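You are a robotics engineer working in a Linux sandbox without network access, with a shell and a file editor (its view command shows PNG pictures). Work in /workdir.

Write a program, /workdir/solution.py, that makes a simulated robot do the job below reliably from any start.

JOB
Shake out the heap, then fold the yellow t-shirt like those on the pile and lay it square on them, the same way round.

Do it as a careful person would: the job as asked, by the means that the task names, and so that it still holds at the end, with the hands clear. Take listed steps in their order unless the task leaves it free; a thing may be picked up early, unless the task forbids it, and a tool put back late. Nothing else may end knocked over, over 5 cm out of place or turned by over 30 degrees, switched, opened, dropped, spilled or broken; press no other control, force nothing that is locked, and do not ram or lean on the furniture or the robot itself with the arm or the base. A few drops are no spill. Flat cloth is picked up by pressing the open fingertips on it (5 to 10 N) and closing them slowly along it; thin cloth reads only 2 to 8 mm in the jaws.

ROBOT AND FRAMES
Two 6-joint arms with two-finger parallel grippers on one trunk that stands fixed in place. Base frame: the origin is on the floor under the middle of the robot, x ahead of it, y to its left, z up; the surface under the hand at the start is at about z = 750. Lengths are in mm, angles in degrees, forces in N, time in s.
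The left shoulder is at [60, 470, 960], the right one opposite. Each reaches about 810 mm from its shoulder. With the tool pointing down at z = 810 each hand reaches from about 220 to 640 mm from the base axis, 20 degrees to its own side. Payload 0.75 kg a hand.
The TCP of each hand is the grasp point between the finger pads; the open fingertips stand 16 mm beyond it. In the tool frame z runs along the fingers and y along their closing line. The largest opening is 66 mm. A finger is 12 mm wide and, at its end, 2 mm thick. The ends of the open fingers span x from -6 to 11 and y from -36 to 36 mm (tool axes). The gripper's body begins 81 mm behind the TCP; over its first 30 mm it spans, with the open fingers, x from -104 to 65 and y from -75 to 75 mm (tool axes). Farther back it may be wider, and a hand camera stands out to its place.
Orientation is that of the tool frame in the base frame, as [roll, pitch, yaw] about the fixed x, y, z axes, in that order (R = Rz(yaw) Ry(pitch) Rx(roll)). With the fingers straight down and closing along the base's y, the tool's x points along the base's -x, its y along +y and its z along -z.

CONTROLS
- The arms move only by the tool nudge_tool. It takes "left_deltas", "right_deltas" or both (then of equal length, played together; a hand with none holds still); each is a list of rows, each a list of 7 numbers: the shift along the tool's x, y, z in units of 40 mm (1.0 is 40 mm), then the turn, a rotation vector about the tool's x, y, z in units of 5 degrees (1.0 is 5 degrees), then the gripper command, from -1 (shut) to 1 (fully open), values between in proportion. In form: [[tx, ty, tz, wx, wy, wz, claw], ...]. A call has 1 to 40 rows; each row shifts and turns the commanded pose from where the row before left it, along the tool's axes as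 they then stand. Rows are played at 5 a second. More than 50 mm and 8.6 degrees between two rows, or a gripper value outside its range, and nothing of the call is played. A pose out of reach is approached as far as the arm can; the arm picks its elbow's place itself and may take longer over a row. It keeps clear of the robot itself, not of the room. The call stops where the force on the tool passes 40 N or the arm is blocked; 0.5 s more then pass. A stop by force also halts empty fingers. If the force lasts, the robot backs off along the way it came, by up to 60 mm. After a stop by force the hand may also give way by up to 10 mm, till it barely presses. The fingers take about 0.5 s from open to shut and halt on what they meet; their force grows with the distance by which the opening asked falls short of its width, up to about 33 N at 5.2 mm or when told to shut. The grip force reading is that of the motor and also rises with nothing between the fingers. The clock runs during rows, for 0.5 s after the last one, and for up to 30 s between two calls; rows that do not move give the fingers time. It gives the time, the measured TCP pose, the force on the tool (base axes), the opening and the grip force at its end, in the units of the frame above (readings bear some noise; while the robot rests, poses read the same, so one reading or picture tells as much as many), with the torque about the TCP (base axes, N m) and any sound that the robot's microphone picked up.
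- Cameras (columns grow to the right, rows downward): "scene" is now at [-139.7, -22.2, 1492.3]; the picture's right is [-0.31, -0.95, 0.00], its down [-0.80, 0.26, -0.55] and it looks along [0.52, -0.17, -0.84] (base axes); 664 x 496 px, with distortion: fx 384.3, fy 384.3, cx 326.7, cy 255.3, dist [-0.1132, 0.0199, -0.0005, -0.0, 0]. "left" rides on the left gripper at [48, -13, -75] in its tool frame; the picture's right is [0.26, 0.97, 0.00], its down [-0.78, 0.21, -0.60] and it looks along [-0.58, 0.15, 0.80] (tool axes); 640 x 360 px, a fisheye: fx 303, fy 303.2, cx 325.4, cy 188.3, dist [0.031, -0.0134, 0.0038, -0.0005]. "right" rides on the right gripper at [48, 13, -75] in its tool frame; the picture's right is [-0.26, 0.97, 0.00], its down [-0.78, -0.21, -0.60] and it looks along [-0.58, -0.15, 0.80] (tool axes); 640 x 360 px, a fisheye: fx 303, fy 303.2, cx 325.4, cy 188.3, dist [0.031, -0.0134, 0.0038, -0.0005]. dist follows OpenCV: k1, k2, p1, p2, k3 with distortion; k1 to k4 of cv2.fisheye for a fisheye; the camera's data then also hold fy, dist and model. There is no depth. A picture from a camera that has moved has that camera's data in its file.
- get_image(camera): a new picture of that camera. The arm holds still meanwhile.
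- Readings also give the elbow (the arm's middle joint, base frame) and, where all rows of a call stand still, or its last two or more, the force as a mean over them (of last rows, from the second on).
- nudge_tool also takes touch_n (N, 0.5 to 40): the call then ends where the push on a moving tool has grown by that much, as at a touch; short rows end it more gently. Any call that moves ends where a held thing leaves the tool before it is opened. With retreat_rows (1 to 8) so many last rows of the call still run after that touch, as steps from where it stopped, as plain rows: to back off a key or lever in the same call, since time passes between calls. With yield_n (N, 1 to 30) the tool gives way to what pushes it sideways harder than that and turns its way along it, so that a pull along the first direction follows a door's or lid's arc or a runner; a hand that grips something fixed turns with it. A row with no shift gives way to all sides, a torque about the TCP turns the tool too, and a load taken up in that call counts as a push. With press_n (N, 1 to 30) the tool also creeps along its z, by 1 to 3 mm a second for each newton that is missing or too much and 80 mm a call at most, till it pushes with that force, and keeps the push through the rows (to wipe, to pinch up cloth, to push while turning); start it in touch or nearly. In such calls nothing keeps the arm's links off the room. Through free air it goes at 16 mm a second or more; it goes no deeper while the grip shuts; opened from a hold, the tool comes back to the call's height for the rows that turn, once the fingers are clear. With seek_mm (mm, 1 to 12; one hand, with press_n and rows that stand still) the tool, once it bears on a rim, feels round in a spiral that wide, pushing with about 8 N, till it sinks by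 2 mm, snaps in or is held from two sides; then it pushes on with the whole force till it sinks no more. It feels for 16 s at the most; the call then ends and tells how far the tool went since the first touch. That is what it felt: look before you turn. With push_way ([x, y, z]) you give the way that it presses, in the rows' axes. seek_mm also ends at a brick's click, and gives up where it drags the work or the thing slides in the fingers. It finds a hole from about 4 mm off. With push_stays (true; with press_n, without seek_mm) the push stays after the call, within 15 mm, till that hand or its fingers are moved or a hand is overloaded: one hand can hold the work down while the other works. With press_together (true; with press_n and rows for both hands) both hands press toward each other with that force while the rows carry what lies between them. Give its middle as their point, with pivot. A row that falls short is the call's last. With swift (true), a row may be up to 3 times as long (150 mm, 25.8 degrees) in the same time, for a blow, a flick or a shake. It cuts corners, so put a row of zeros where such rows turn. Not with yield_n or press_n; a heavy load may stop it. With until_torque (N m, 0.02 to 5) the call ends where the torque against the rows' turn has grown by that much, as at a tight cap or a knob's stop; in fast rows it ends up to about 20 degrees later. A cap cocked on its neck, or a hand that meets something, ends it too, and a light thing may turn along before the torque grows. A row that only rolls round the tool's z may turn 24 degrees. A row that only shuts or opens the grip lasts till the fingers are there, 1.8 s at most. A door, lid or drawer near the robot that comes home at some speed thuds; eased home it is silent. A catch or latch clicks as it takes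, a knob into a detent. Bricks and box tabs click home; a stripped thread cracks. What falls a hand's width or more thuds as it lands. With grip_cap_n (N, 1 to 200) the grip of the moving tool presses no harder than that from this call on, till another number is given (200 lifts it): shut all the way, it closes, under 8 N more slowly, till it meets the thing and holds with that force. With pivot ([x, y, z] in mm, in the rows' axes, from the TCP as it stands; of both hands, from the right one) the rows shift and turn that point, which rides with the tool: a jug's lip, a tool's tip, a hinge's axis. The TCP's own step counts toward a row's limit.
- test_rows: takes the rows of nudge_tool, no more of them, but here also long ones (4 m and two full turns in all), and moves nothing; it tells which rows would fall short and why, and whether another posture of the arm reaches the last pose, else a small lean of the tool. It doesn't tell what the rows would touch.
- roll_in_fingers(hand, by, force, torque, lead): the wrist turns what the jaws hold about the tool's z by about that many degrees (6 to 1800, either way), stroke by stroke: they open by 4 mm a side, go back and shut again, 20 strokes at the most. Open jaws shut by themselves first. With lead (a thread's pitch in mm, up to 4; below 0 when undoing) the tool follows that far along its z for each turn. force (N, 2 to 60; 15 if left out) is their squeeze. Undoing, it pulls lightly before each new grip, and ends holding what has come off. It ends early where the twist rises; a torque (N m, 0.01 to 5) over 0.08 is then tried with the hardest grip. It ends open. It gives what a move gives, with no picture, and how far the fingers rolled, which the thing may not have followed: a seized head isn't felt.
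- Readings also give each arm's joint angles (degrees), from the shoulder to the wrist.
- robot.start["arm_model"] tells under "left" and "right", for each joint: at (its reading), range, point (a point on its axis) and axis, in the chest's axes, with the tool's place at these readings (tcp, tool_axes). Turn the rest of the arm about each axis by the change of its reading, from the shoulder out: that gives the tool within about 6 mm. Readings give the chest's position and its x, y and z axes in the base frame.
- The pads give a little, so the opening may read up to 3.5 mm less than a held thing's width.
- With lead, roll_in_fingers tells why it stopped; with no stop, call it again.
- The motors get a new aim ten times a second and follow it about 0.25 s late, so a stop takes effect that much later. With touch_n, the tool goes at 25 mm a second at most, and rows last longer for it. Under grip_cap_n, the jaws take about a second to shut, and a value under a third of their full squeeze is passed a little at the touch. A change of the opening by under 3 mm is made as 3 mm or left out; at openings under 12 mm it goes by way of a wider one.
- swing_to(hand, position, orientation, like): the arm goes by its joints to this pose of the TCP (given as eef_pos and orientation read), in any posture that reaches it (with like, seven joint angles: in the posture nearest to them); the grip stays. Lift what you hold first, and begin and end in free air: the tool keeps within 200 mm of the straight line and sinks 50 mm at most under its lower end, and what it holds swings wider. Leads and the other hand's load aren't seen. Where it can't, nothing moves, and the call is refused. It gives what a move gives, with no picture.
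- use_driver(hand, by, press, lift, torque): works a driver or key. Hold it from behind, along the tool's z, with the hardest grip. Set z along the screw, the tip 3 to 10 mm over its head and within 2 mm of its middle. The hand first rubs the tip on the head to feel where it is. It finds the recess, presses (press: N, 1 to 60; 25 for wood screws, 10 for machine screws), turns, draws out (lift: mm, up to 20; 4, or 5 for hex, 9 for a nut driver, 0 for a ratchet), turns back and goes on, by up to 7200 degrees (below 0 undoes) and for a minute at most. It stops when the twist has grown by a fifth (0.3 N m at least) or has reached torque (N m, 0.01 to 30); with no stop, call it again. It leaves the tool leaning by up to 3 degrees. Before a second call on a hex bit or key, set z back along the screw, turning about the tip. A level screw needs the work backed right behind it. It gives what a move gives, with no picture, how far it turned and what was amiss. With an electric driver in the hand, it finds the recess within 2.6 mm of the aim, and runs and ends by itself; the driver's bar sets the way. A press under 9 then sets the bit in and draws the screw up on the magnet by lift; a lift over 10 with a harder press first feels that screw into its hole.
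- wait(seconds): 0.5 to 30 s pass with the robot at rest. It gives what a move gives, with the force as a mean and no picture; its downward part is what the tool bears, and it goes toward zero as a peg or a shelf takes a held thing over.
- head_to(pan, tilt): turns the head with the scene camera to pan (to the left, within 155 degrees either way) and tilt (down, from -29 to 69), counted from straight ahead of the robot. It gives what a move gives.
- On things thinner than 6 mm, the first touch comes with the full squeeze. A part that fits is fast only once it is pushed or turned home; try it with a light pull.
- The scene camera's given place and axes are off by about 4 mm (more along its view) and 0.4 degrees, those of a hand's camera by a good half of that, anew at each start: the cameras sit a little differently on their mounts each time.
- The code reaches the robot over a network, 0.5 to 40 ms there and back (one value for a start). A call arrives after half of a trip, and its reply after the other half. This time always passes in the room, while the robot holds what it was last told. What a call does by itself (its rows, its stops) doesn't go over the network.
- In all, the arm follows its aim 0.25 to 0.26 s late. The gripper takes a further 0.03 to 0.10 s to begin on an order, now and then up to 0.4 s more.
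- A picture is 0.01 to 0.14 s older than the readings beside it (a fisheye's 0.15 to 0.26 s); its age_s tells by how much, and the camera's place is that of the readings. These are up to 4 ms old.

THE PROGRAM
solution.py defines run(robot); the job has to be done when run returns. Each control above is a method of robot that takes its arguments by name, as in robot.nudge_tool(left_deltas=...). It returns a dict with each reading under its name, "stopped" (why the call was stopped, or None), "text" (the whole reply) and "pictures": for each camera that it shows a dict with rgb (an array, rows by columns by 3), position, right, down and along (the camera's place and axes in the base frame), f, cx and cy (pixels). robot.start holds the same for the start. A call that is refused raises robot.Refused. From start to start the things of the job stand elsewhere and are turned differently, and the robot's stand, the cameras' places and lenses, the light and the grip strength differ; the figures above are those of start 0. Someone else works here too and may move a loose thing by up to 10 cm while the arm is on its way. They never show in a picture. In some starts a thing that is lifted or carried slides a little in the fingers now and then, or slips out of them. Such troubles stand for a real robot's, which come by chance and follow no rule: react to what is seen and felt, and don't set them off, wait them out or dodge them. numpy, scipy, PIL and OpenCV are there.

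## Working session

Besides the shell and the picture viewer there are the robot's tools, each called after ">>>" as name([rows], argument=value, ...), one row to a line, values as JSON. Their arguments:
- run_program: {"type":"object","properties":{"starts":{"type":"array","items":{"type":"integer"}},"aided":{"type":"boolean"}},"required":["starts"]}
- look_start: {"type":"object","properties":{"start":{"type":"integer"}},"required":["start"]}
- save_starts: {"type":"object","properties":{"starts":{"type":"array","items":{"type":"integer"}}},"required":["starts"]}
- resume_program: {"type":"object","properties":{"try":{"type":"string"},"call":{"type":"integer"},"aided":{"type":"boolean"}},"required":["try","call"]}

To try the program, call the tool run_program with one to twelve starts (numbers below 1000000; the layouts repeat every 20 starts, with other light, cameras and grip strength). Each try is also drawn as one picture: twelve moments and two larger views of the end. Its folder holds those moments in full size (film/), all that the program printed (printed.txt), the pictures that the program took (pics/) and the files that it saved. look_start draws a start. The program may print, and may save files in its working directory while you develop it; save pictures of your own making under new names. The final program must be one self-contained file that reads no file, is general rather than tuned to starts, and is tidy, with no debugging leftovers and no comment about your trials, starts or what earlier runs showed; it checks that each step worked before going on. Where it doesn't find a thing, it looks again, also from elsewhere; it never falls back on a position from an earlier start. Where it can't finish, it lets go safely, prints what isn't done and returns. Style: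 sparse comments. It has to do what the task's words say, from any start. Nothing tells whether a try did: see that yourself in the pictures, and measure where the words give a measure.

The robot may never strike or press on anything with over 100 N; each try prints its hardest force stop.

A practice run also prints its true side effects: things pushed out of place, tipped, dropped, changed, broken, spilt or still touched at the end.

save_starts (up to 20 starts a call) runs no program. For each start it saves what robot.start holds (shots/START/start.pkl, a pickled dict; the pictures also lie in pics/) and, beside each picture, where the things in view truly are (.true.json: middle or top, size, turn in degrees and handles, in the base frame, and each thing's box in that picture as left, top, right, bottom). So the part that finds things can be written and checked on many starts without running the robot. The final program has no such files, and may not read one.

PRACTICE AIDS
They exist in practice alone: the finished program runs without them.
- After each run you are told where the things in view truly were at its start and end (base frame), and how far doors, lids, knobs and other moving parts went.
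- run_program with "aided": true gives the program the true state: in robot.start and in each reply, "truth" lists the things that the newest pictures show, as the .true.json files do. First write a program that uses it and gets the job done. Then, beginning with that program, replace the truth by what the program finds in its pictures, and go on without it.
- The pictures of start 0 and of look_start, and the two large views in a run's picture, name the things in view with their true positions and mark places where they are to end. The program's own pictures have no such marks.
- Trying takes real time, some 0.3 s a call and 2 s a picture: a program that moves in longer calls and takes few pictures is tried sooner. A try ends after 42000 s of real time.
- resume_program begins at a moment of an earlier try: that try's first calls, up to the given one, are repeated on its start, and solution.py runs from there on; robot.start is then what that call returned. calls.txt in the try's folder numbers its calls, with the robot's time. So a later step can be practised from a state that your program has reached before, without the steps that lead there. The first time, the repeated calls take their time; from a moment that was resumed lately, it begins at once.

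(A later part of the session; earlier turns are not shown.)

```bash
cd /workdir; ls; ls m runs | head -100; wc -l m/*.py
```

```text
lib
m
pics
runs
shots
solution.py
start0
tmp
m:
a_base.py
b2_board.py
b_vis.py
build.py
c_push.py
d_job.py
dbg.py
dry.py
dry6.py
dry7.py
dry8.py
dry9.py
fake.py
lab.py
pic.py
r_fold.py
r_probe.py
r_push.py
r_t5.py
reg.py
res.py
seq.py
sk.py
st.py
t_board.py
t_board2.py
t_plan.py
t_reg.py
t_table.py
t_tilt.py
t_tip.py
tv.py
x10.py
x11.py
x6.py
x7.py
x8.py
x9.py

runs:
002_start10
003_start0
004_start0
004_start5
004_start9
005_start0
005_start1
005_start11
005_start14
005_start19
005_start3
005_start4
005_start7
006_start0
006_start1
006_start11
006_start13
006_start14
006_start16
006_start18
006_start19
006_start3
006_start4
006_start7
006_start9
007_start11
007_start19
007_start3
008_start0
008_start1
008_start11
008_start13
008_start14
008_start15
008_start19
008_start3
008_start4
008_start7
008_start8
008_start9
009_start3
010_start15
011_start3
012_start3
013_start3
014_start3
015_start3
016_start3
017_start3
018_start3
019_start3
020_start3
021_start3
022_start3
023_start3
024_start3
025_start0
025_start1
025_start12
   229 m/a_base.py
    53 m/b2_board.py
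   228 m/b_vis.py
     8 m/build.py
   108 m/c_push.py
   375 m/d_job.py
    44 m/dbg.py
    35 m/dry.py
    19 m/dry6.py
    20 m/dry7.py
    19 m/dry8.py
    19 m/dry9.py
    23 m/fake.py
    14 m/lab.py
    21 m/pic.py
   106 m/r_fold.py
    14 m/r_probe.py
    19 m/r_push.py
     8 m/r_t5.py
    45 m/reg.py
    19 m/res.py
    29 m/seq.py
    18 m/sk.py
    13 m/st.py
    16 m/t_board.py
    11 m/t_board2.py
    30 m/t_plan.py
    21 m/t_reg.py
    15 m/t_table.py
    20 m/t_tilt.py
    26 m/t_tip.py
    15 m/tv.py
   135 m/x10.py
   133 m/x11.py
   106 m/x6.py
   105 m/x7.py
    81 m/x8.py
   130 m/x9.py
  2330 total
```

```bash
cd /workdir; cat m/a_base.py; cat m/build.py
```

```text
"""Shakes out a heaped t-shirt, folds it and lays it on the pile."""
import re

import cv2
import numpy as np
from scipy import ndimage as ndi
from scipy.optimize import least_squares
from scipy.spatial.transform import Rotation as Rot

TABLE, PILE_TOP = 750, 804
HANDS = ('left', 'right')
SIDE = {'left': 1, 'right': -1}
SHOULDER = {h: np.array([60., 470 * SIDE[h], 960]) for h in HANDS}
TIP, WRIST = 16, 216
HAND_BODY = np.array([[x, s * y, -97] for x, y in ((-104, 25), (-30, 75), (30, 75), (65, 25)) for s in (-1, 1)])


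class Trouble(Exception):
    pass


# ---------------------------------------------------------------- geometry

def dirv(a):
    return np.array([np.cos(np.radians(a)), np.sin(np.radians(a))])


def axes(a):
    return dirv(a), dirv(a + 90)


def heading(v):
    return np.degrees(np.arctan2(v[1], v[0]))


def wrap(a, period=360):
    return (a + period / 2) % period - period / 2


def turned(v, a):
    c, s = np.cos(np.radians(a)), np.sin(np.radians(a))
    return np.stack([c * v[..., 0] - s * v[..., 1], s * v[..., 0] + c * v[..., 1]], -1)


def v3(xy, z=0):
    return np.array([xy[0], xy[1], z], float)


def rot(axis, deg):
    return Rot.from_rotvec(np.asarray(axis, float) * np.radians(deg)).as_matrix()


def blend(R0, R1, f):
    return Rot.from_rotvec(Rot.from_matrix(R1 @ R0.T).as_rotvec() * f).as_matrix() @ R0


def tool(a, pitch, side=0):
    """Fingers leaning toward heading a and closing across it, then tipped sideways."""
    return rot(v3(dirv(a)), side) @ rot([0, 0, 1], a) @ rot([0, -1, 0], pitch) @ np.diag([-1., 1, -1])


def sideways(h, a, tilt, roll):
    """Fingers leaning in from the hand's own side of an axis a; they close across that axis at roll 0 and 180."""
    return tool(a - SIDE[h] * 90, tilt) @ rot([0, 0, 1], SIDE[h] * (90 - roll))


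def dipped(R, inward, deg):
    """R tipped so that its outer fingertip sinks and the inner one rises."""
    axis = np.cross(R[:, 1] * np.sign(R[:2, 1] @ inward), [0, 0, 1])
    return rot(axis / np.linalg.norm(axis), deg) @ R


def radial(h, p):
    return heading(np.asarray(p)[:2] - SHOULDER[h][:2])


def reachable(h, p, R):
    """Whether fingertip poses are clear of the joints' limits, the straight wrist and the robot's platform."""
    z = R[..., 2]
    w = p - WRIST * z - SHOULDER[h]
    d = np.linalg.norm(w, axis=-1)
    turn, rise = np.arctan2(w[..., 1], w[..., 0]), np.arcsin(w[..., 2] / d)
    bend = np.arccos(np.minimum(d / 606, 1))
    fore = np.stack([np.cos(rise - bend) * np.cos(turn), np.cos(rise - bend) * np.sin(turn), np.sin(rise - bend)], -1)
    across = np.stack([-np.sin(turn), np.cos(turn), 0 * turn], -1)
    hinge = np.cross(fore, z)
    pitch = np.degrees(np.arccos((fore * z).sum(-1).clip(-1, 1)))
    twist = np.degrees(np.arctan2((z * across).sum(-1), (hinge * across).sum(-1)))
    roll = np.degrees(np.arctan2((hinge * R[..., 0]).sum(-1), (hinge * R[..., 1]).sum(-1)))
    body = np.asarray(p)[..., None, :] + HAND_BODY @ np.swapaxes(R, -1, -2)
    clear = ((body[..., 0] > 188) | (body[..., 2] > 860)).all(-1) & ((w[..., 0] > 160) | (w[..., 2] > -70))
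    return ((d < 596) & (d > 170) & (np.degrees(rise + bend) > 11) & (pitch > 12) & (pitch < 120)
            & (abs(twist) < 130) & (abs(roll) < 168) & clear)


LEANS = np.array([np.eye(3)] + [rot(v3(dirv(a)), t) for t in range(2, 72, 2) for a in range(0, 360, 10)])


def fit(h, p, R, opening=None):
    """The reachable pose at p, or just short of it, whose orientation is nearest to R."""
    for short in range(0, 31, 3):
        q = np.array(p, float) - v3(short * dirv(radial(h, p)))
        ok = reachable(h, q, LEANS @ R)
        if ok.any():
            if short: print('SHORT', h, short, np.array(p, float))  #D
            return q, LEANS[ok.argmax()] @ R, opening
    raise Trouble('a place is out of reach')


def distance(h, p):
    return np.linalg.norm(np.asarray(p)[..., :2] - SHOULDER[h][:2], axis=-1)


def outward(h, p, pitch=0, opening=None):
    """A pose at p that leans away from the shoulder, by pitch if the arm can."""
    options = np.array([tool(radial(h, p), t) for t in sorted(range(75), key=lambda t: abs(t - pitch))])
    return fit(h, p, options[reachable(h, np.array(p, float), options).argmax()], opening)


# ---------------------------------------------------------------- arms

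class Arms:
    """Moves the fingertips through poses (place, orientation, opening) in the base frame."""

    def __init__(self, robot):
        self.robot, self.state = robot, robot.start
        self.aim = {h: self.pose(h) for h in HANDS}
        self.opening = {h: self.width(h) for h in HANDS}
        self.adrift = set()

    def pose(self, h):
        R = Rot.from_euler('xyz', self.state[h + '_orientation'], degrees=True).as_matrix()
        return self.state[h + '_eef_pos'] + TIP * R[:, 2], R

    def lag(self, h):
        return self.pose(h)[0] - self.aim[h][0]

    def width(self, h):
        return self.state[h + '_gripper_width']

    def picture(self, camera='scene'):
        return self.robot.get_image(camera=camera)['pictures'][camera]

    def steps(self, h, goal, count):
        (p0, R0), (p1, R1, opening) = self.aim[h], goal
        w0, w1 = self.opening[h], self.opening[h] if opening is None else opening
        for k in np.arange(1, count + 1) / count:
            (p, R), after = self.aim[h], (p0 + k * (p1 - p0), blend(R0, R1, k))
            self.aim[h], self.opening[h] = after, w0 + k * (w1 - w0)
            shift = R.T @ (after[0] - p - TIP * (after[1][:, 2] - R[:, 2]))
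            turn = np.degrees(Rot.from_matrix(R.T @ after[1]).as_rotvec())
            row = [*(shift / 40).tolist(), *(turn / 5).tolist(), float(np.clip(self.opening[h] / 33 - 1, -1, 1))]
            yield row, (*after, self.opening[h])

    def move(self, *legs, swift=False, touching=False):
        """A leg gives each hand a pose or a function for one, and may give its least 'rows' or its longest 'step'."""
        used = [h for h in HANDS if any(h in leg for leg in legs)]
        holding = [h for h in used if self.holds(h)]
        plan, scale = {h: [] for h in used}, 3 if swift else 1
        for leg in legs:
            goals = {h: leg.get(h, (*self.aim[h], None)) for h in used}
            goals = {h: g(self, h) if callable(g) else g for h, g in goals.items()}
            count = leg.get('rows', 1)
            for h, (p, R, _) in goals.items():
                p0, R0 = self.aim[h]
                way = np.linalg.norm(p - p0 - TIP * (R[:, 2] - R0[:, 2]))
                turn = np.degrees(Rot.from_matrix(R0.T @ R).magnitude())
                count = max(count, way / leg.get('step', 46 * scale), turn / (8.3 * scale))
            for h in used:
                plan[h] += self.steps(h, goals[h], int(np.ceil(count - 1e-6)))
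        for i in range(0, len(plan[used[0]]), 40):
            rows = {h + '_deltas': [row for row, _ in plan[h][i:i + 40]] for h in used}
            self.state = self.robot.nudge_tool(swift=swift, **rows)
            stop = self.state['stopped'] or ''
            short = re.search(r'out of reach.*?row (\d+).*?short by ([\d.]+)', self.state['text'])
            if not stop and not short:
                continue
            done = i + int((re.findall(r'in row (\d+)', stop) or [short[1] if short else 1])[0]) - 1
            for h in used:
                self.aim[h], self.opening[h] = self.pose(h), plan[h][done][1][2]
            self.adrift.update(used)
            if touching and 'force' in stop:
                return
            if any(self.opening[h] == 0 and not self.holds(h) for h in holding):
                raise Trouble('the cloth slipped from a hand')
            if stop and 'left the tool' not in stop or short and float(short[2]) > 45:
                raise Trouble(stop or 'a move fell short')
            rest = [{h: plan[h][k][1] for h in used} for k in range(done + bool(short), len(plan[used[0]]))]
            return rest and self.move(*rest, swift=swift, touching=touching)

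    def holds(self, h):
        return self.opening[h] == 0 and self.width(h) > 0.6

    def softness(self, h):
        """Millimetres the hand yields upward per newton."""
        return 0.35 + 1.0 * (max(0, distance(h, self.aim[h][0]) - 400) / 300) ** 2

    def press(self, hands, force=10):
        for _ in range(10):
            missing = {h: force - max(self.state[h + '_contact_force'][2], 2) for h in hands}
            down = {h: v3(-0.25 * dirv(radial(h, self.aim[h][0])), -1) for h in hands}
            leg = {h: by(down[h] * (f + 1) * self.softness(h)) for h, f in missing.items() if f > 2}
            if not leg:
                return
            self.move(leg, touching=True)
        raise Trouble('the fingers found nothing to press on')

    def park(self, hands=HANDS):
        rest = {h: (np.array([290., SIDE[h] * 500, 1030]), tool(-SIDE[h] * 10, 0), 46) for h in hands}
        for h in sorted(self.adrift & set(hands)):
            p, R, _ = rest[h]
            self.state = self.robot.swing_to(
                hand=h, position=(p - TIP * R[:, 2]).tolist(), like=[0, 0, 0, 95, 0, 85, 0],
                orientation=Rot.from_matrix(R).as_euler('xyz', degrees=True).tolist())
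            self.aim[h] = p, R
            self.adrift.remove(h)
        self.move(rest, swift=True)


def by(shift=(0, 0, 0), opening=None, back=0):
    def goal(arms, h):
        p, R = arms.aim[h]
        return fit(h, p + shift - back * R[:, 2], R, opening)
    return goal


def each(goal, hands=HANDS, **options):
    return dict({h: goal for h in hands}, **options)

import sys
parts=['a_base','b_vis','b2_board','c_push','d_job']
T=[open(f'/workdir/m/{p}.py').read() for p in parts]
if sys.argv[1]=='final':
    s='\n'.join(l for l in ''.join(T).split('\n') if not l.endswith('#D'))
else:
    s=''.join(T[:-1])+open('/workdir/m/dbg.py').read()+T[-1]+''.join('\n'+open(f).read() for f in sys.argv[2:])
open('/workdir/solution.py','w').write(s)
```

```bash
cd /workdir; cat m/d_job.py
```

```text
# ---------------------------------------------------------------- the job

HEM = np.array([632., 5])
FLAT_SHIRT = np.array([(10, 165), (-270, 165), (-290, 205), (-430, 205),
                       (-430, -205), (-290, -205), (-270, -165), (10, -165)])


def pair(middle, half, z, pitch, a=0):
    return {h: outward(h, v3(middle + SIDE[h] * half * dirv(a + 90), z), pitch) for h in HANDS}


def other(h):
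    return HANDS[h == 'left']


class Job:
    def __init__(self, robot):
        self.robot, self.arms = robot, Arms(robot)
        self.board = self.home = self.pic = self.mask = None
        self.thick, self.pushed, self.laid = 8, False, False

    def survey(self, thick=8):
        """Finds the board and the shirt with the hands out of the way, turning the head if one is missing."""
        for pan in (None, -20, 20, 0):
            if pan is not None:
                self.robot.head_to(pan=pan, tilt=50)
            pic = self.arms.picture()
            board = find_board(pic, self.board)
            print('board', board, 'true', self.robot.true('shirt board'))  #D
            if board is None:
                continue
            self.board = board
            if not self.pushed:
                self.home = board
            if self.laid:
                self.pic, self.mask = pic, np.zeros(GRID.shape[:2], np.uint8)
                return None
            if shirt_mask(pic, board, TABLE).any():
                return self.look(thick, pic)
        raise Trouble('the shirt or the pile is not in sight')

    def look(self, thick, pic=None):
        self.pic, self.thick = pic or self.arms.picture(), thick
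        self.mask = shirt_mask(self.pic, self.board, TABLE + thick / 2)
        if not self.mask.any():
            raise Trouble('the shirt is not in sight')
        return outline(self.mask)

    # -- the board

    def slide_board(self, cost, there):
        """Pushes the board toward lower cost till there(board) holds, and tells whether it does."""
        for _ in range(7):
            self.survey(24)
            if there(self.board):
                break
            on_table = clearance(1 - table_mask(self.pic))
            plan = (plan_stroke(self.board, cost, clearance(self.mask), on_table)
                    or plan_stroke(self.board, cost, clearance(ndi.binary_erosion(self.mask, iterations=9)), on_table))
            print('goal', self.home, 'plan', plan and (plan[0][0].round(), plan[0][-1].round(), plan[1:]))  #D
            if not plan:
                break
            self.pushed = True
            stroke(self.arms, *plan)
        return there(self.board)

    def make_room(self):
        area = np.zeros(GRID.shape[:2], np.uint8)
        room = clearance(cv2.fillPoly(area, [to_px(HEM + FLAT_SHIRT).astype(np.int32)], 1))

        def cost(Q):
            return np.maximum(20 - room(placed(Q, RIM)), 0).sum(-1) * 2 + .1 * (awkwardness(Q) + miss(Q, self.home))
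        return self.slide_board(cost, lambda Q: room(placed(Q, RIM)).min() > 4)

    def bring_near(self):
        self.slide_board(lambda Q: awkwardness(Q) + .05 * miss(Q, self.home), lambda Q: stretch_of_left(Q) < 786)
        if stretch_of_left(self.board) > 805:
            raise Trouble('the pile could not be brought within reach of both hands')

    def push_back(self):
        if self.pushed:
            self.slide_board(lambda Q: miss(Q, self.home), lambda Q: miss(Q, self.home) < 22)
            off = self.board - self.home
            if np.linalg.norm(off[:2]) > 45 or abs(off[2]) > 27:
                raise Trouble('the pile is not back in its place')

    # -- gripping

    def hover(self, targets, opening, gap):
        self.arms.move(*[{h: fit(h, v3(p, z) - gap * R[:, 2], R, opening) for h, (p, R) in targets.items()}
                         for z in (855, TABLE + 20 + gap / 3)])

    def line_up(self, targets, opening):
        """Hovers over the targets (hand: place, orientation) and corrects them by the hands' cameras."""
        self.hover(targets, opening, 60)
        fixed = {}
        for h, (p, R) in targets.items():
            pic = self.arms.picture(h)
            edge = edge_points(self.pic, self.mask, self.thick, pic['position'])
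            off = hand_offset(pic, self.arms.pose(h)[0], *edge)
            print('   align', h, off)  #D
            fixed[h] = p - off[:2], rot(off[3:] * [1, 1, 0], -1) @ R
        return fixed

    def pinch(self, targets, opening, level):
        """Presses the open fingertips on the cloth and closes them along it."""
        arms, down, slope = self.arms, {}, {}
        for h, (p, R) in targets.items():
            R = fit(h, v3(p, 742), R)[1]
            slope[h] = abs(R[2, 1]) / 2 + .02
            down[h] = v3(p, level + slope[h] * opening), R, opening
        arms.move({h: (p + [0, 0, 28], R, w) for h, (p, R, w) in down.items()}, dict(down, step=20), touching=True)
        for before, after in ((opening, 16), (16, 0)):
            arms.press(targets)
            closing = {h: by((0, 0, -2 - slope[h] * (before - after)), after) for h in targets}
            arms.move(dict(closing, rows=1 + (before - after) // 16), touching=True)
        arms.move(each(by((0, 0, 2), 0), targets))

    def take(self, targets, inward, opening, level=750, dip=2, shift=8, least=.6):
        """Pinches edges with both hands; one that caught too little tries again. Returns where they took hold."""
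        targets, empty = {h: (p, dipped(R, inward[h], dip)) for h, (p, R) in targets.items()}, list(targets)
        for _ in range(3):
            self.pinch({h: targets[h] for h in empty}, opening, level)
            empty = [h for h in empty if self.arms.width(h) <= least]
            if not empty:
                return {h: p for h, (p, _) in targets.items()}
            print('   RETRY', empty)  #D
            self.arms.move(each(by((0, 0, 14), 20), empty), each(by((0, 0, 30), opening), empty))
            for h in empty:
                targets[h] = targets[h][0] + shift * inward[h], dipped(targets[h][1], inward[h], 4)
        raise Trouble('the fingers caught no cloth')

    def take_tips(self, tips, opening, z):
        """tips gives each hand a point of the outline, the way it points and the grip's offset from it."""
        targets = {h: (p + offset, outward(h, v3(p + offset, 742), 15)[1]) for h, (p, _, offset) in tips.items()}
        inward = {h: offset / np.linalg.norm(offset) for h, (_, _, offset) in tips.items()}
        self.hover(targets, 50, 24)
        for h, (p, way, offset) in tips.items():
            tip = find_tip(self.arms.picture(h), p, way, z)
            print('   tip', h, p, tip)  #D
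            if tip is None:
                raise Trouble('the shirt is not where it was seen')
            to_board = (abs(np.array(local(p + offset, self.board[:2], self.board[2]))) - BOARD).max()
            targets[h] = tip + offset + np.clip(25 - to_board, 0, 16) * inward[h], targets[h][1]
        self.take(targets, inward, opening, dip=3)
        self.arms.move(each(by((0, 0, 90)), tips))
        self.still_held(tips)

    def still_held(self, hands=HANDS):
        if not all(self.arms.holds(h) for h in hands):
            raise Trouble('the cloth slipped from a hand')

    def stretch(self, middle, z, pitch, slack, span):
        """Lifts the cloth and moves the hands apart, more slowly near the expected span, till it holds them back."""
        arms = self.arms
        half = min(np.linalg.norm(arms.aim['left'][0] - arms.aim['right'][0]) / 2 + slack, span / 2 - 10)
        arms.move(pair(middle, half, z, pitch))
        while half < 290:
            half += np.clip(span / 2 - half, 11, 30)
            arms.move(pair(middle, half, z, pitch))
            self.still_held()
            pull = (arms.lag('right') - arms.lag('left'))[1]
            if pull > 15:
                return half - (pull - 8) / 2
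        return half

    def set_down(self):
        """Lays down whatever the hands hold, drawn out toward the holding hand's side, and clears them."""
        arms = self.arms
        holding = [h for h in HANDS if arms.holds(h)]
        lifted = any(arms.aim[h][0][2] > 870 for h in holding)
        if lifted and len(holding) == 1:
            h = holding[0]
            arms.move({other(h): by((0, 0, 30), 46)})
            arms.park([other(h)])
            arms.move({h: outward(h, (430, 65 - SIDE[h] * 110, 1200), 55)}, {}, {},
                      {h: outward(h, (430, 65 + SIDE[h] * 200, 800), 10)})
        elif lifted:
            arms.move({h: outward(h, v3(arms.aim[h][0], 820), 10) for h in HANDS})
        arms.move(each(by((0, 0, 8), 30)), each(by((0, 0, 70), back=30)))
        arms.park()

    # -- spreading

    def draw_in(self, tips):
        """Brings cloth that lies too far to one side to the middle with the hand of that side."""
        h = min(HANDS, key=lambda h: distance(h, tips[h][0]))
        self.take_tips({h: tips[h]}, 36, TABLE + 8)
        self.arms.move({h: by((0, 0, 60))})
        self.set_down()

    def hang_by_ends(self, tips):
        """Stretches the cloth between two ends and lays it down with the lower edge away from the robot."""
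        arms, y = self.arms, HEM[1] + 65
        self.take_tips(tips, 36, TABLE + 8)
        half = self.stretch((480, y), 1200, 55, 20, 440)
        arms.move(pair((620, y), half, 1100, 55), pair((290, y), half, 790, 0))
        self.still_held()
        arms.move(each(by(opening=40)), each(by((0, 0, 25), back=50)), each(by((0, 0, 45))))
        arms.park()

    def shake_by_hem(self, tips):
        """Shakes the shirt by the corners of its hem and draws it out flat, hem away from the robot."""
        arms = self.arms
        self.take_tips(tips, 38, TABLE + 3)
        half = self.stretch(HEM - [270, 0], 1230, 45, -10, 284) - 4

        def at(u, z, pitch=30):
            return pair(HEM + [u, 0], half, z, pitch)
        arms.move(*[leg for z in (1300, 1190, 1300, 1190) for leg in (at(-270, z, 45), {})], at(-270, 1240, 45),
                  swift=True)
        arms.move(at(-420, 1200), {}, at(-380, 1120), at(-60, 830), at(0, 768))
        self.still_held()
        arms.move(each(by(opening=24)), each(by((22, 0, 8))), each(by((0, 0, 60), back=20)))
        arms.park()

    def flat_frame(self, a):
        """The frame of the shirt if it lies spread out in its place, else None."""
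        C = self.look(8, self.pic)
        origin, a = strip_frame(C, a, (30, 180))
        full = local(C, origin, a)[0].min() < -400 and self.mask.sum() * RES ** 2 > 124000
        return (origin, a) if full and abs(a) < 10 and np.linalg.norm(origin - HEM) < 40 else None

    def spread(self):
        """Returns the frame of the shirt once it lies flat on its front."""
        def within_reach(tips):
            return all(distance(h, p) < 735 for h, (p, _, _) in tips.items())
        hung = False
        for _ in range(9):
            self.make_room()
            C = outline(self.mask)
            score, a = find_hem(C)
            print('hem', score * 100, a, 'area', self.mask.sum() * RES ** 2 / 1000)  #D
            frame = score > .75 and self.flat_frame(a)
            if frame:
                return frame
            again, hung = hung, False
            try:
                if score > .75 and within_reach(hem_corners(outline(self.mask), a)):
                    self.shake_by_hem(hem_corners(outline(self.mask), a))
                elif again and within_reach(third_corner(C)):
                    self.hang_by_ends(third_corner(C))
                elif within_reach(far_ends(C)):
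                    self.hang_by_ends(far_ends(C))
                    hung = True
                else:
                    self.draw_in(far_ends(C))
            except Trouble as trouble:
                print('Trying again:', trouble)
                print(traceback.format_exc())  #D
                self.set_down()
        raise Trouble('the shirt would not lie flat')

    # -- folding

    def fold_side(self, far, origin, a, at_hem=69, at_sleeve=110):
        """Folds one side in: the hand of that side takes the hem's corner, the other one the sleeve."""
        arms, near = self.arms, other(far)
        e, n = dirv(a), SIDE[far] * dirv(a + 90)
        u, v = local(self.look(8), origin, a)
        edge = {far: half_width(u, SIDE[far] * v, -35), near: half_width(u, SIDE[far] * v, -310)}
        along = {far: -30, near: -310}
        grip = {far: edge[far] - 4, near: min(edge[near] - 14, 190)}
        grip[near] -= np.clip(distance(near, origin - 310 * e + grip[near] * n) - 725, 0, 40)
        inner = {far: grip[far] - 16, near: grip[near] - 8}
        crease = {far: at_hem, near: at_sleeve}
        start = {h: origin + along[h] * e + grip[h] * n for h in HANDS}
        pitches = np.array([tool(a, t) for t in range(41)])
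        turn = {far: pitches[reachable(far, v3(origin - 22 * e + 10 * n, 770), pitches).argmax()],
                near: outward(near, v3(start[near], 742))[1]}
        targets = self.line_up({h: (start[h], turn[h]) for h in HANDS}, 32)
        G = self.take(targets, {h: -n for h in HANDS}, 32)

        def at(h, f, rise, z):
            way = (2 * crease[h] + 18 - inner[h] - grip[h]) * n + 8 * (h == far) * e
            p = v3(G[h] + f * way, z + rise * min(.85 * (inner[h] - crease[h]), 62))
            return fit(h, p, targets[h][1]) if h == far else outward(h, p, 22)
        arms.move(*[dict({h: at(h, *point) for h in HANDS}, step=30)
                    for point in ((.12, .6, 752), (.4, 1, 755), (.75, 1, 755), (1, 0, 768))])
        self.still_held()
        arms.move(each(by(opening=22)), {far: by(v3(-28 * n, 5)), near: by(v3(-15 * n, 12))}, each(by((0, 0, 80))))
        arms.park()

    def fold_half(self, a, want=219):
        """Carries the hem up to the shoulders, turning the hands over with it."""
        arms = self.arms
        C = self.look(14)
        origin, a = strip_frame(C, a)
        (e, n), (u, v) = axes(a), local(C, origin, a)
        print('strip', origin, a, [round(half_width(u, s * v, t)) for t in (-28, -120, -215, -310, -385) for s in (1, -1)])  #D
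        targets = {h: (origin - 28 * e + SIDE[h] * (half_width(u, SIDE[h] * v, -28) - 18) * n, sideways(h, a, 18, 180))
                   for h in HANDS}
        G = self.take(self.line_up(targets, 50), {h: -SIDE[h] * n for h in HANDS}, 50, 758, dip=0, shift=4)

        def at(u, z, tilt, roll):
            return dict({h: fit(h, v3(G[h] + (u + 28) * e, z), sideways(h, a, tilt, roll)) for h in HANDS}, step=36)
        arms.move(at(-28, 810, 25, 170), at(-28, 925, 45, 120))
        self.still_held()
        u, v = local(self.look(14), origin, a)
        top = u[abs(v) < 62].min()
        hem = top + 52
        arms.move(at(hem * .4, 905, 50, 90), at(hem * .78, 860, 45, 55), at(hem * .96, 815, 40, 40), at(hem, 783, 36, 36))
        for _ in range(2):
            self.still_held()
            u, v = local(self.look(30), origin, a)
            length = np.median(u[(abs(v) < 55) & (u > top + 150)]) - top
            print('top', top, 'length', length)  #D
            if abs(length - want) < 5:
                break
            hem += 1.5 * np.clip(want - length, -15, 15)
            arms.move(at(hem, 788, 36, 36), at(hem, 783, 36, 36))
        arms.move(each(by((0, 0, 5), 22), rows=2), dict({h: by(v3(SIDE[h] * 42 * n, 4)) for h in HANDS}, step=16),
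                  each(by((0, 0, 60), back=30)))
        arms.park()
        return a

    def turn_onto_pile(self, a, opening=64):
        """Lifts the packet by its fold, sets the collar on the pile's far end and lays it down chest up."""
        arms, C = self.arms, outline(self.mask)
        middle, a = packet_frame(C, a)
        (e, n), (u, v) = axes(a), local(C, middle, a)
        top, grip = u[abs(v) < 62].min(), np.median(u[(u > 60) & (abs(v) < 55)]) + 6 - opening / 2
        half = {h: half_width(u, SIDE[h] * v, grip - 11) - 22 for h in HANDS}
        print('packet', middle, a, 'top', top, 'end', grip + 28, [round(half_width(u, s * v, t)) for t in (-70, -30, 20, 70) for s in (1, -1)])  #D

        def hand(h, a, side=0):
            return tool(a - SIDE[h] * 90, 26 + 4 * SIDE[h], SIDE[h] * side)
        targets = {h: (middle + grip * e + SIDE[h] * half[h] * n, hand(h, a)) for h in HANDS}
        targets = self.line_up(targets, opening)
        self.take(targets, each(-e), opening, 757, dip=4, shift=-5, least=4.8)
        offset = {h: targets[h][0] - middle - grip * e + 2 * SIDE[h] * n for h in HANDS}
        drop = grip - top

        def at(origin, b, u, z, side=0):
            return dict({h: fit(h, v3(origin + u * dirv(b) + turned(offset[h], b - a), z), hand(h, b, side))
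                         for h in HANDS}, step=36)
        arms.move(*[at(middle, a, grip - f * drop, z) for f, z in
                    ((.02, 800), (.25, 765 + .65 * drop), (.6, 775 + drop), (.6, 850 + drop))])
        self.still_held()
        pile, b = self.board[:2], self.board[2]
        arms.move(at(pile, b, 135, 850 + drop), {}, {}, at(pile, b, 132, 822 + drop))
        arms.picture()  #D
        self.still_held()
        end = 137 - drop
        arms.move(*[at(pile, b, 135 + f * (end - 135), 818 + k * drop, 26 * f)
                    for f, k in ((.18, .88), (.48, .66), (.78, .33), (.94, .08), (1, .03))])
        arms.picture(); arms.picture('left'); arms.picture('right')  #D
        arms.move(each(by(opening=26), rows=2), dict(at(pile, b, end - 55, 830, 8), step=14), at(pile, b, end - 60, 900))
        arms.park()
        self.laid = True

    def do(self):
        self.robot.head_to(pan=0, tilt=50)
        self.arms.park()
        origin, a = self.spread()
        for h in ('right', 'left'):
            self.fold_side(h, origin, a)
        a = self.fold_half(a)
        self.bring_near()
        self.turn_onto_pile(a)


def run(robot):
    robot = Spy(robot)  #D
    job = Job(robot)
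    for step in (job.do, job.push_back):
        try:
            step()
        except (Trouble, robot.Refused) as trouble:
            print('Not done:', trouble)
            print(traceback.format_exc())  #D
            job.set_down()
    job.laid and inspect(job)  #D
```

```bash
cd /workdir; cat m/b_vis.py; cat m/b2_board.py
```

```text
# ---------------------------------------------------------------- seeing

RES = 2.0
XS, YS = np.arange(1000, 150, -RES), np.arange(800, -800, -RES)


def project(pic, points):
    d = np.asarray(points, float) - pic['position']
    x, y, z = d @ pic['right'], d @ pic['down'], d @ pic['along']
    k = np.asarray(pic['dist'], float)
    if pic.get('model') == 'fisheye':
        r = np.hypot(x, y) + 1e-9
        t = np.arctan2(r, z)
        s = t * (1 + k[0] * t**2 + k[1] * t**4 + k[2] * t**6 + k[3] * t**8) / r
        u, v = x * s, y * s
    else:
        x, y = x / np.maximum(z, 1e-3), y / np.maximum(z, 1e-3)
        r2 = x * x + y * y
        s = 1 + k[0] * r2 + k[1] * r2**2 + k[4] * r2**3
        u = x * s + 2 * k[2] * x * y + k[3] * (r2 + 2 * x * x)
        v = y * s + k[2] * (r2 + 2 * y * y) + 2 * k[3] * x * y
    return np.stack([pic['f'] * u + pic['cx'], pic.get('fy', pic['f']) * v + pic['cy']], -1)


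def sample(pic, xy, z):
    uv = project(pic, np.dstack([xy, np.broadcast_to(z, xy.shape[:2])])).astype(np.float32)
    return cv2.remap(np.ascontiguousarray(pic['rgb']), uv[..., 0], uv[..., 1], cv2.INTER_LINEAR).astype(np.float32)


def to_xy(px):
    px = np.asarray(px, float)
    return np.stack([XS[0] - RES * px[..., 1], YS[0] - RES * px[..., 0]], -1)


def to_px(xy):
    xy = np.asarray(xy, float)
    return np.stack([(YS[0] - xy[..., 1]) / RES, (XS[0] - xy[..., 0]) / RES], -1)


GRID = np.dstack(np.meshgrid(XS, YS, indexing='ij'))


def top_view(pic, z):
    """The picture laid out on the level z, in units of the table's colour."""
    im = sample(pic, GRID, z)
    (c0, r0), (c1, r1) = to_px([[750, 350], [250, -350]]).astype(int)
    table = im[r0:r1:3, c0:c1:3].reshape(-1, 3)
    return im / np.median(table[table[:, 2] >= np.percentile(table[:, 2], 60)], 0)


def table_mask(pic):
    light = cv2.morphologyEx((top_view(pic, TABLE)[..., 0] > .6).astype(np.uint8), cv2.MORPH_OPEN, np.ones((9, 9)))
    top = max(cv2.findContours(light, cv2.RETR_EXTERNAL, cv2.CHAIN_APPROX_SIMPLE)[0], key=cv2.contourArea)
    return cv2.fillConvexPoly(0 * light, cv2.convexHull(top), 1)


def yellow(im):
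    r, g, b = im[..., 0] + 1e-3, im[..., 1], im[..., 2]
    m = (b < 0.68 * r) & (g > 0.70 * r) & (r > 0.2)
    return cv2.morphologyEx(m.astype(np.uint8), cv2.MORPH_OPEN, np.ones((3, 3), np.uint8))


def corners(pose, hu, hv):
    e, n = axes(pose[2])
    return np.array([pose[:2] + su * hu * e + sv * hv * n for su, sv in ((1, 1), (-1, 1), (-1, -1), (1, -1))])


def shirt_mask(pic, pile, z):
    m = yellow(top_view(pic, z))
    cam = np.asarray(pic['position'])
    hidden = [cam[:2] + (corners(pile, hu, hv) - cam[:2]) * (cam[2] - z) / (cam[2] - top)
              for top, hu, hv in ((750, 134, 124), (810, 124, 104))]
    cv2.fillConvexPoly(m, cv2.convexHull(to_px(np.vstack(hidden)).astype(np.int32)), 0)
    count, labels, stats, middles = cv2.connectedComponentsWithStats(m)
    near = [i for i in range(1, count)
            if abs(to_xy(middles[i])[1]) < 500 and to_xy(middles[i])[0] < 850 and stats[i, 4] > 1500]
    return ndi.binary_fill_holes(labels == max(near, key=lambda i: stats[i, 4], default=-1)).astype(np.uint8)


def outline(mask):
    c = max(cv2.findContours(mask, cv2.RETR_EXTERNAL, cv2.CHAIN_APPROX_NONE)[0], key=len)[:, 0]
    return to_xy(ndi.gaussian_filter1d(c.astype(float), 1.5, axis=0, mode='wrap'))


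def edge_points(scene, mask, thick, eye):
    """The cloth's silhouette as another camera at eye would see it, with outward normals."""
    C = outline(mask)[::3]
    t = np.roll(C, -2, 0) - np.roll(C, 2, 0)
    N = np.stack([t[:, 1], -t[:, 0]], -1) / (np.linalg.norm(t, axis=1, keepdims=True) + 1e-9)
    N *= np.sign(((C - C.mean(0)) * N).sum())

    def height(cam):
        away = C - cam[:2]
        return TABLE + 2 + (thick - 2) * np.clip(.3 + (N * away).sum(1) / np.linalg.norm(away, axis=1), 0, 1)
    cam = np.asarray(scene['position'])
    C = cam[:2] + (C - cam[:2]) * ((cam[2] - height(cam)) / (cam[2] - TABLE - thick / 2))[:, None]
    shown = C[:, 0] > 228
    return np.column_stack([C, height(np.asarray(eye))])[shown], np.column_stack([N, 0 * N[:, 0]])[shown]


def cloth_or_ground(pic, spread=1.):
    """1 where a hand's camera shows cloth, -1 where it shows the table, 0 on the fingers."""
    im = cv2.GaussianBlur(pic['rgb'], (0, 0), 1).astype(np.float32) + 1e-3
    light = im[..., 0] / np.percentile(im[..., 0], 85)
    pale, warm = im[..., 2] / im[..., 0], (im[..., 1] > .66 * im[..., 0]) & (light > 0.15)
    cloth = warm & (pale < min(.6, np.median(np.r_[pale[warm & (pale < .6)], .6]) + spread))
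    above_fingers = np.arange(len(im))[:, None] < 95
    return cloth.astype(np.float32) - (~cloth & ((light > 0.35) | above_fingers & (light > 0.05)))


def find_tip(pic, guess, way, z):
    """The cloth's outermost point along way near guess, in a hand's picture, or None."""
    d = np.dstack(np.meshgrid(*[np.arange(-45., 46)] * 2))
    cloth = ndi.binary_opening(sample(dict(pic, rgb=cloth_or_ground(pic, .16)), guess + d, z) > .5, np.ones((7, 7)))
    edge = d[cloth & ~ndi.binary_erosion(cloth) & (np.linalg.norm(d, axis=-1) < 32)]
    if len(edge) < 15:
        return None
    merit = edge @ way - (edge ** 2).sum(1) / 60
    return guess + edge[merit > merit.max() - 1.5].mean(0)


def hand_offset(pic, tip, P, N):
    """How far the fingertips truly are from where they are read: fits the hand camera's pose to the cloth's edge."""
    side = cloth_or_ground(pic)
    x, prior = np.zeros(6), np.array([7, 7, 3, 3, 3, 3.])

    def seen(y, Q):
        return project(pic, tip + (Q - tip - y[:3]) @ rot(y[3:], 1))
    for reach in (44, 30, 20, 12, 8, 6):
        uv = seen(x, P)
        normal = (seen(x, P + np.cross([0, 0, 1], N)) - uv)[:, ::-1] * [1, -1]
        normal *= (np.sign((normal * (seen(x, P + N) - uv)).sum(1)) / (np.linalg.norm(normal, axis=1) + 1e-9))[:, None]
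        line = (uv[:, None] + np.arange(-reach - 4, reach + 5)[:, None] * normal[:, None]).astype(np.float32)
        profile = cv2.remap(side, line[..., 0], line[..., 1], cv2.INTER_LINEAR)
        edge = ndi.correlate1d(profile, np.array([1, 1, 1, 1, 0, -1, -1, -1, -1]) / 8, axis=1)[:, 4:-4]
        k = np.argmax(edge - 0.2 * abs(np.arange(-reach, reach + 1)) / reach, 1)
        good = edge[np.arange(len(k)), k] > 0.7
        if good.sum() < 15:
            return np.zeros(6)
        target = (uv + (k - reach)[:, None] * normal)[good]
        sigma, soft = 750 / np.linalg.norm(P[good] - pic['position'], axis=1) + 0.5, max(1, reach / 8)

        def residual(y):
            r = ((seen(y, P[good]) - target) * normal[good]).sum(1) / sigma
            return np.r_[0.35 * np.sign(r) * soft * np.sqrt(np.log1p((r / soft) ** 2)), y / prior]
        x = least_squares(residual, x, max_nfev=8).x
    return x


def far_ends(C):
    """The two points of an outline that lie farthest apart, each with the way it points."""
    apart = np.linalg.norm(C[:, None] - C, axis=-1)
    right, left = sorted(C[list(np.unravel_index(apart.argmax(), apart.shape))], key=lambda p: p[1])
    a = heading(left - right)
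    near = C[np.linalg.norm(C - left, axis=1) < 50]
    return {'left': (near[(near @ dirv(a - 50)).argmax()], dirv(a - 50), -9 * dirv(a - 10)),
            'right': (right, -dirv(a), 9 * dirv(a))}


def third_corner(C):
    """The point that lies farthest from the line between the far ends, and the end that is farther from it."""
    ends = [p for p, _, _ in far_ends(C).values()]
    corner = C[abs(local(C, ends[0], heading(ends[1] - ends[0]))[1]).argmax()]
    both = sorted((corner, max(ends, key=lambda p: np.linalg.norm(p - corner))), key=lambda p: -p[1])
    ways = [dirv(heading(p - C[np.linalg.norm(C - p, axis=1) < 60].mean(0))) for p in both]
    return {h: (p, way, -12 * way) for h, p, way in zip(HANDS, both, ways)}


def find_hem(C, depth=120):
    """How well the outline shows a hem, a straight edge of the body's width with square corners, and its heading."""
    def cover(t, off, low, high):
        best, i = np.zeros(12), (t - low) / (high - low) * 12
        on = (i >= 0) & (i < 12)
        np.maximum.at(best, i[on].astype(int), np.exp(-(off[on] / 9) ** 2))
        return best.mean()
    found = [(0, 0)]
    for a in range(-180, 180, 3):
        u, v = local(C, 0, a)
        top = np.percentile(u, 93)
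        band = v[(u > top - depth) & (u < top - 25)]
        if len(band) < 20 or np.ptp(band) < 250:
            continue
        mid = (band.max() + band.min()) / 2
        left, right = np.median(band[band > mid]), np.median(band[band < mid])
        edge = u[(u > top - 30) & (v < left - 20) & (v > right + 20)]
        if 250 < left - right < 360 and len(edge) >= 20:
            hem = np.median(edge)
            sides = cover(u, v - left, hem - depth, hem - 15) * cover(u, v - right, hem - depth, hem - 15)
            found.append(((cover(v, u - hem, right + 15, left - 15) ** 2 * sides) ** .25, a))
    return max(found)


def hem_corners(C, a):
    u = C @ dirv(a)
    edge = C[u > np.percentile(u, 93) - 60]
    ways = sorted((dirv(a + 45), dirv(a - 45)), key=lambda way: -way[1])
    return {h: (edge[(edge @ way).argmax()], way, -13 * way) for h, way in zip(HANDS, ways)}


def strip_frame(C, a=0, depth=(30, 380)):
    """The middle of the hem and the heading from the collar to the hem, from the two side edges."""
    for _ in range(3):
        e, n = axes(a)
        u, v = C @ e, C @ n
        hem = np.percentile(u, 95)
        band = (u < hem - depth[0]) & (u > max(hem - depth[1], u.min() + 50))
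        mid = (v[band].max() + v[band].min()) / 2
        sides = [np.polyfit(u[on] - hem, v[on], 1) for on in (band & (v > mid), band & (v < mid))]
        origin = hem * e + (sides[0][1] + sides[1][1]) / 2 * n
        a += np.degrees(np.arctan((sides[0][0] + sides[1][0]) / 2))
    return origin, a


def packet_frame(C, a):
    a += wrap(cv2.minAreaRect(C.astype(np.float32))[2] - a, 90)
    e, n = axes(a)
    return np.percentile(C @ e, [8, 92]).mean() * e + np.percentile(C @ n, [10, 90]).mean() * n, a


def local(C, origin, a):
    e, n = axes(a)
    return (C - origin) @ e, (C - origin) @ n


def half_width(u, v, at):
    return np.percentile(v[(abs(u - at) < 10) & (v > 0)], 80)



BOARD = np.array([130., 120.])


def lookup(im, xy):
    px = to_px(xy)
    return ndi.map_coordinates(im, [px[..., 1], px[..., 0]], order=1)


def ring(inset, count=24):
    t, (hu, hv) = np.linspace(-1, 1, count), BOARD - inset
    return np.concatenate([np.column_stack(np.broadcast_arrays(u * hu, v * hv))
                           for u, v in ((t, 1), (t, -1), (1, t), (-1, t))])


def placed(poses, points):
    return poses[..., None, :2] + turned(points, poses[..., None, 2])


def around(pose, shifts, turns):
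    return pose + np.stack(np.meshgrid(shifts, shifts, turns), -1).reshape(-1, 3)


def find_board(pic, last=None):
    """Middle and collar heading of the pile's board, a slate face in a light rim, or None."""
    im = top_view(pic, TABLE + 12)
    r, g, b = im[..., 0], im[..., 1], im[..., 2]
    slate = (r > .2) & (r < .6) & (b > .93 * r) & (g > np.where(r > .3, .97, 1.04) * r) & (abs(g - b) < .1 * g)
    cloth = ndi.binary_fill_holes(yellow(im)).astype(np.float32)
    band = cv2.blur((slate & (GRID[..., 0] > 215)) * cv2.dilate(cloth, np.ones((31, 31), np.uint8)), (5, 5))
    bare = cv2.blur((b > .6) * (1 - cloth), (5, 5))
    seeds = GRID[::5, ::5][((cv2.blur(cloth, (90, 90)) > .4) & (cv2.blur(band, (130, 130)) > .012))[::5, ::5]]
    poses = np.array([(*p, a) for p in seeds for a in range(0, 90, 6)]).reshape(-1, 3)
    score = (lookup(band - bare, placed(poses, ring(15, 12))) - lookup(band, placed(poses, ring(-5, 12)))).mean(-1)
    top = top_view(pic, PILE_TOP - 6)
    while len(poses) and score.max() > 0:
        pose = poses[score.argmax()].copy()
        score[np.linalg.norm(poses[:, :2] - pose[:2], axis=1) < 60] = 0
        motif = GRID[(top[..., 2] > .8 * top[..., 0]) & (np.linalg.norm(GRID - pose[:2], axis=-1) < 85)]
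        if last is None and len(motif) < 200:
            continue
        collar = heading(pose[:2] - motif.mean(0)) if last is None else last[2]
        pose[2] = wrap(collar + wrap(pose[2] - collar, 90))
        for step in (3, 1):
            near = around(pose, step * np.arange(-5., 6), step * np.arange(-2, 2.1, .5))
            face = placed(near, ring(10))
            rise = (lookup(r, placed(near, ring(2.5))) - lookup(r, face)).clip(-.1, .35)
            rim = (lookup(band, face) * (rise + .1)).mean(-1)
            pose = near[rim.argmax()]
        if rim.max() > .08:
            return pose
    return None
```

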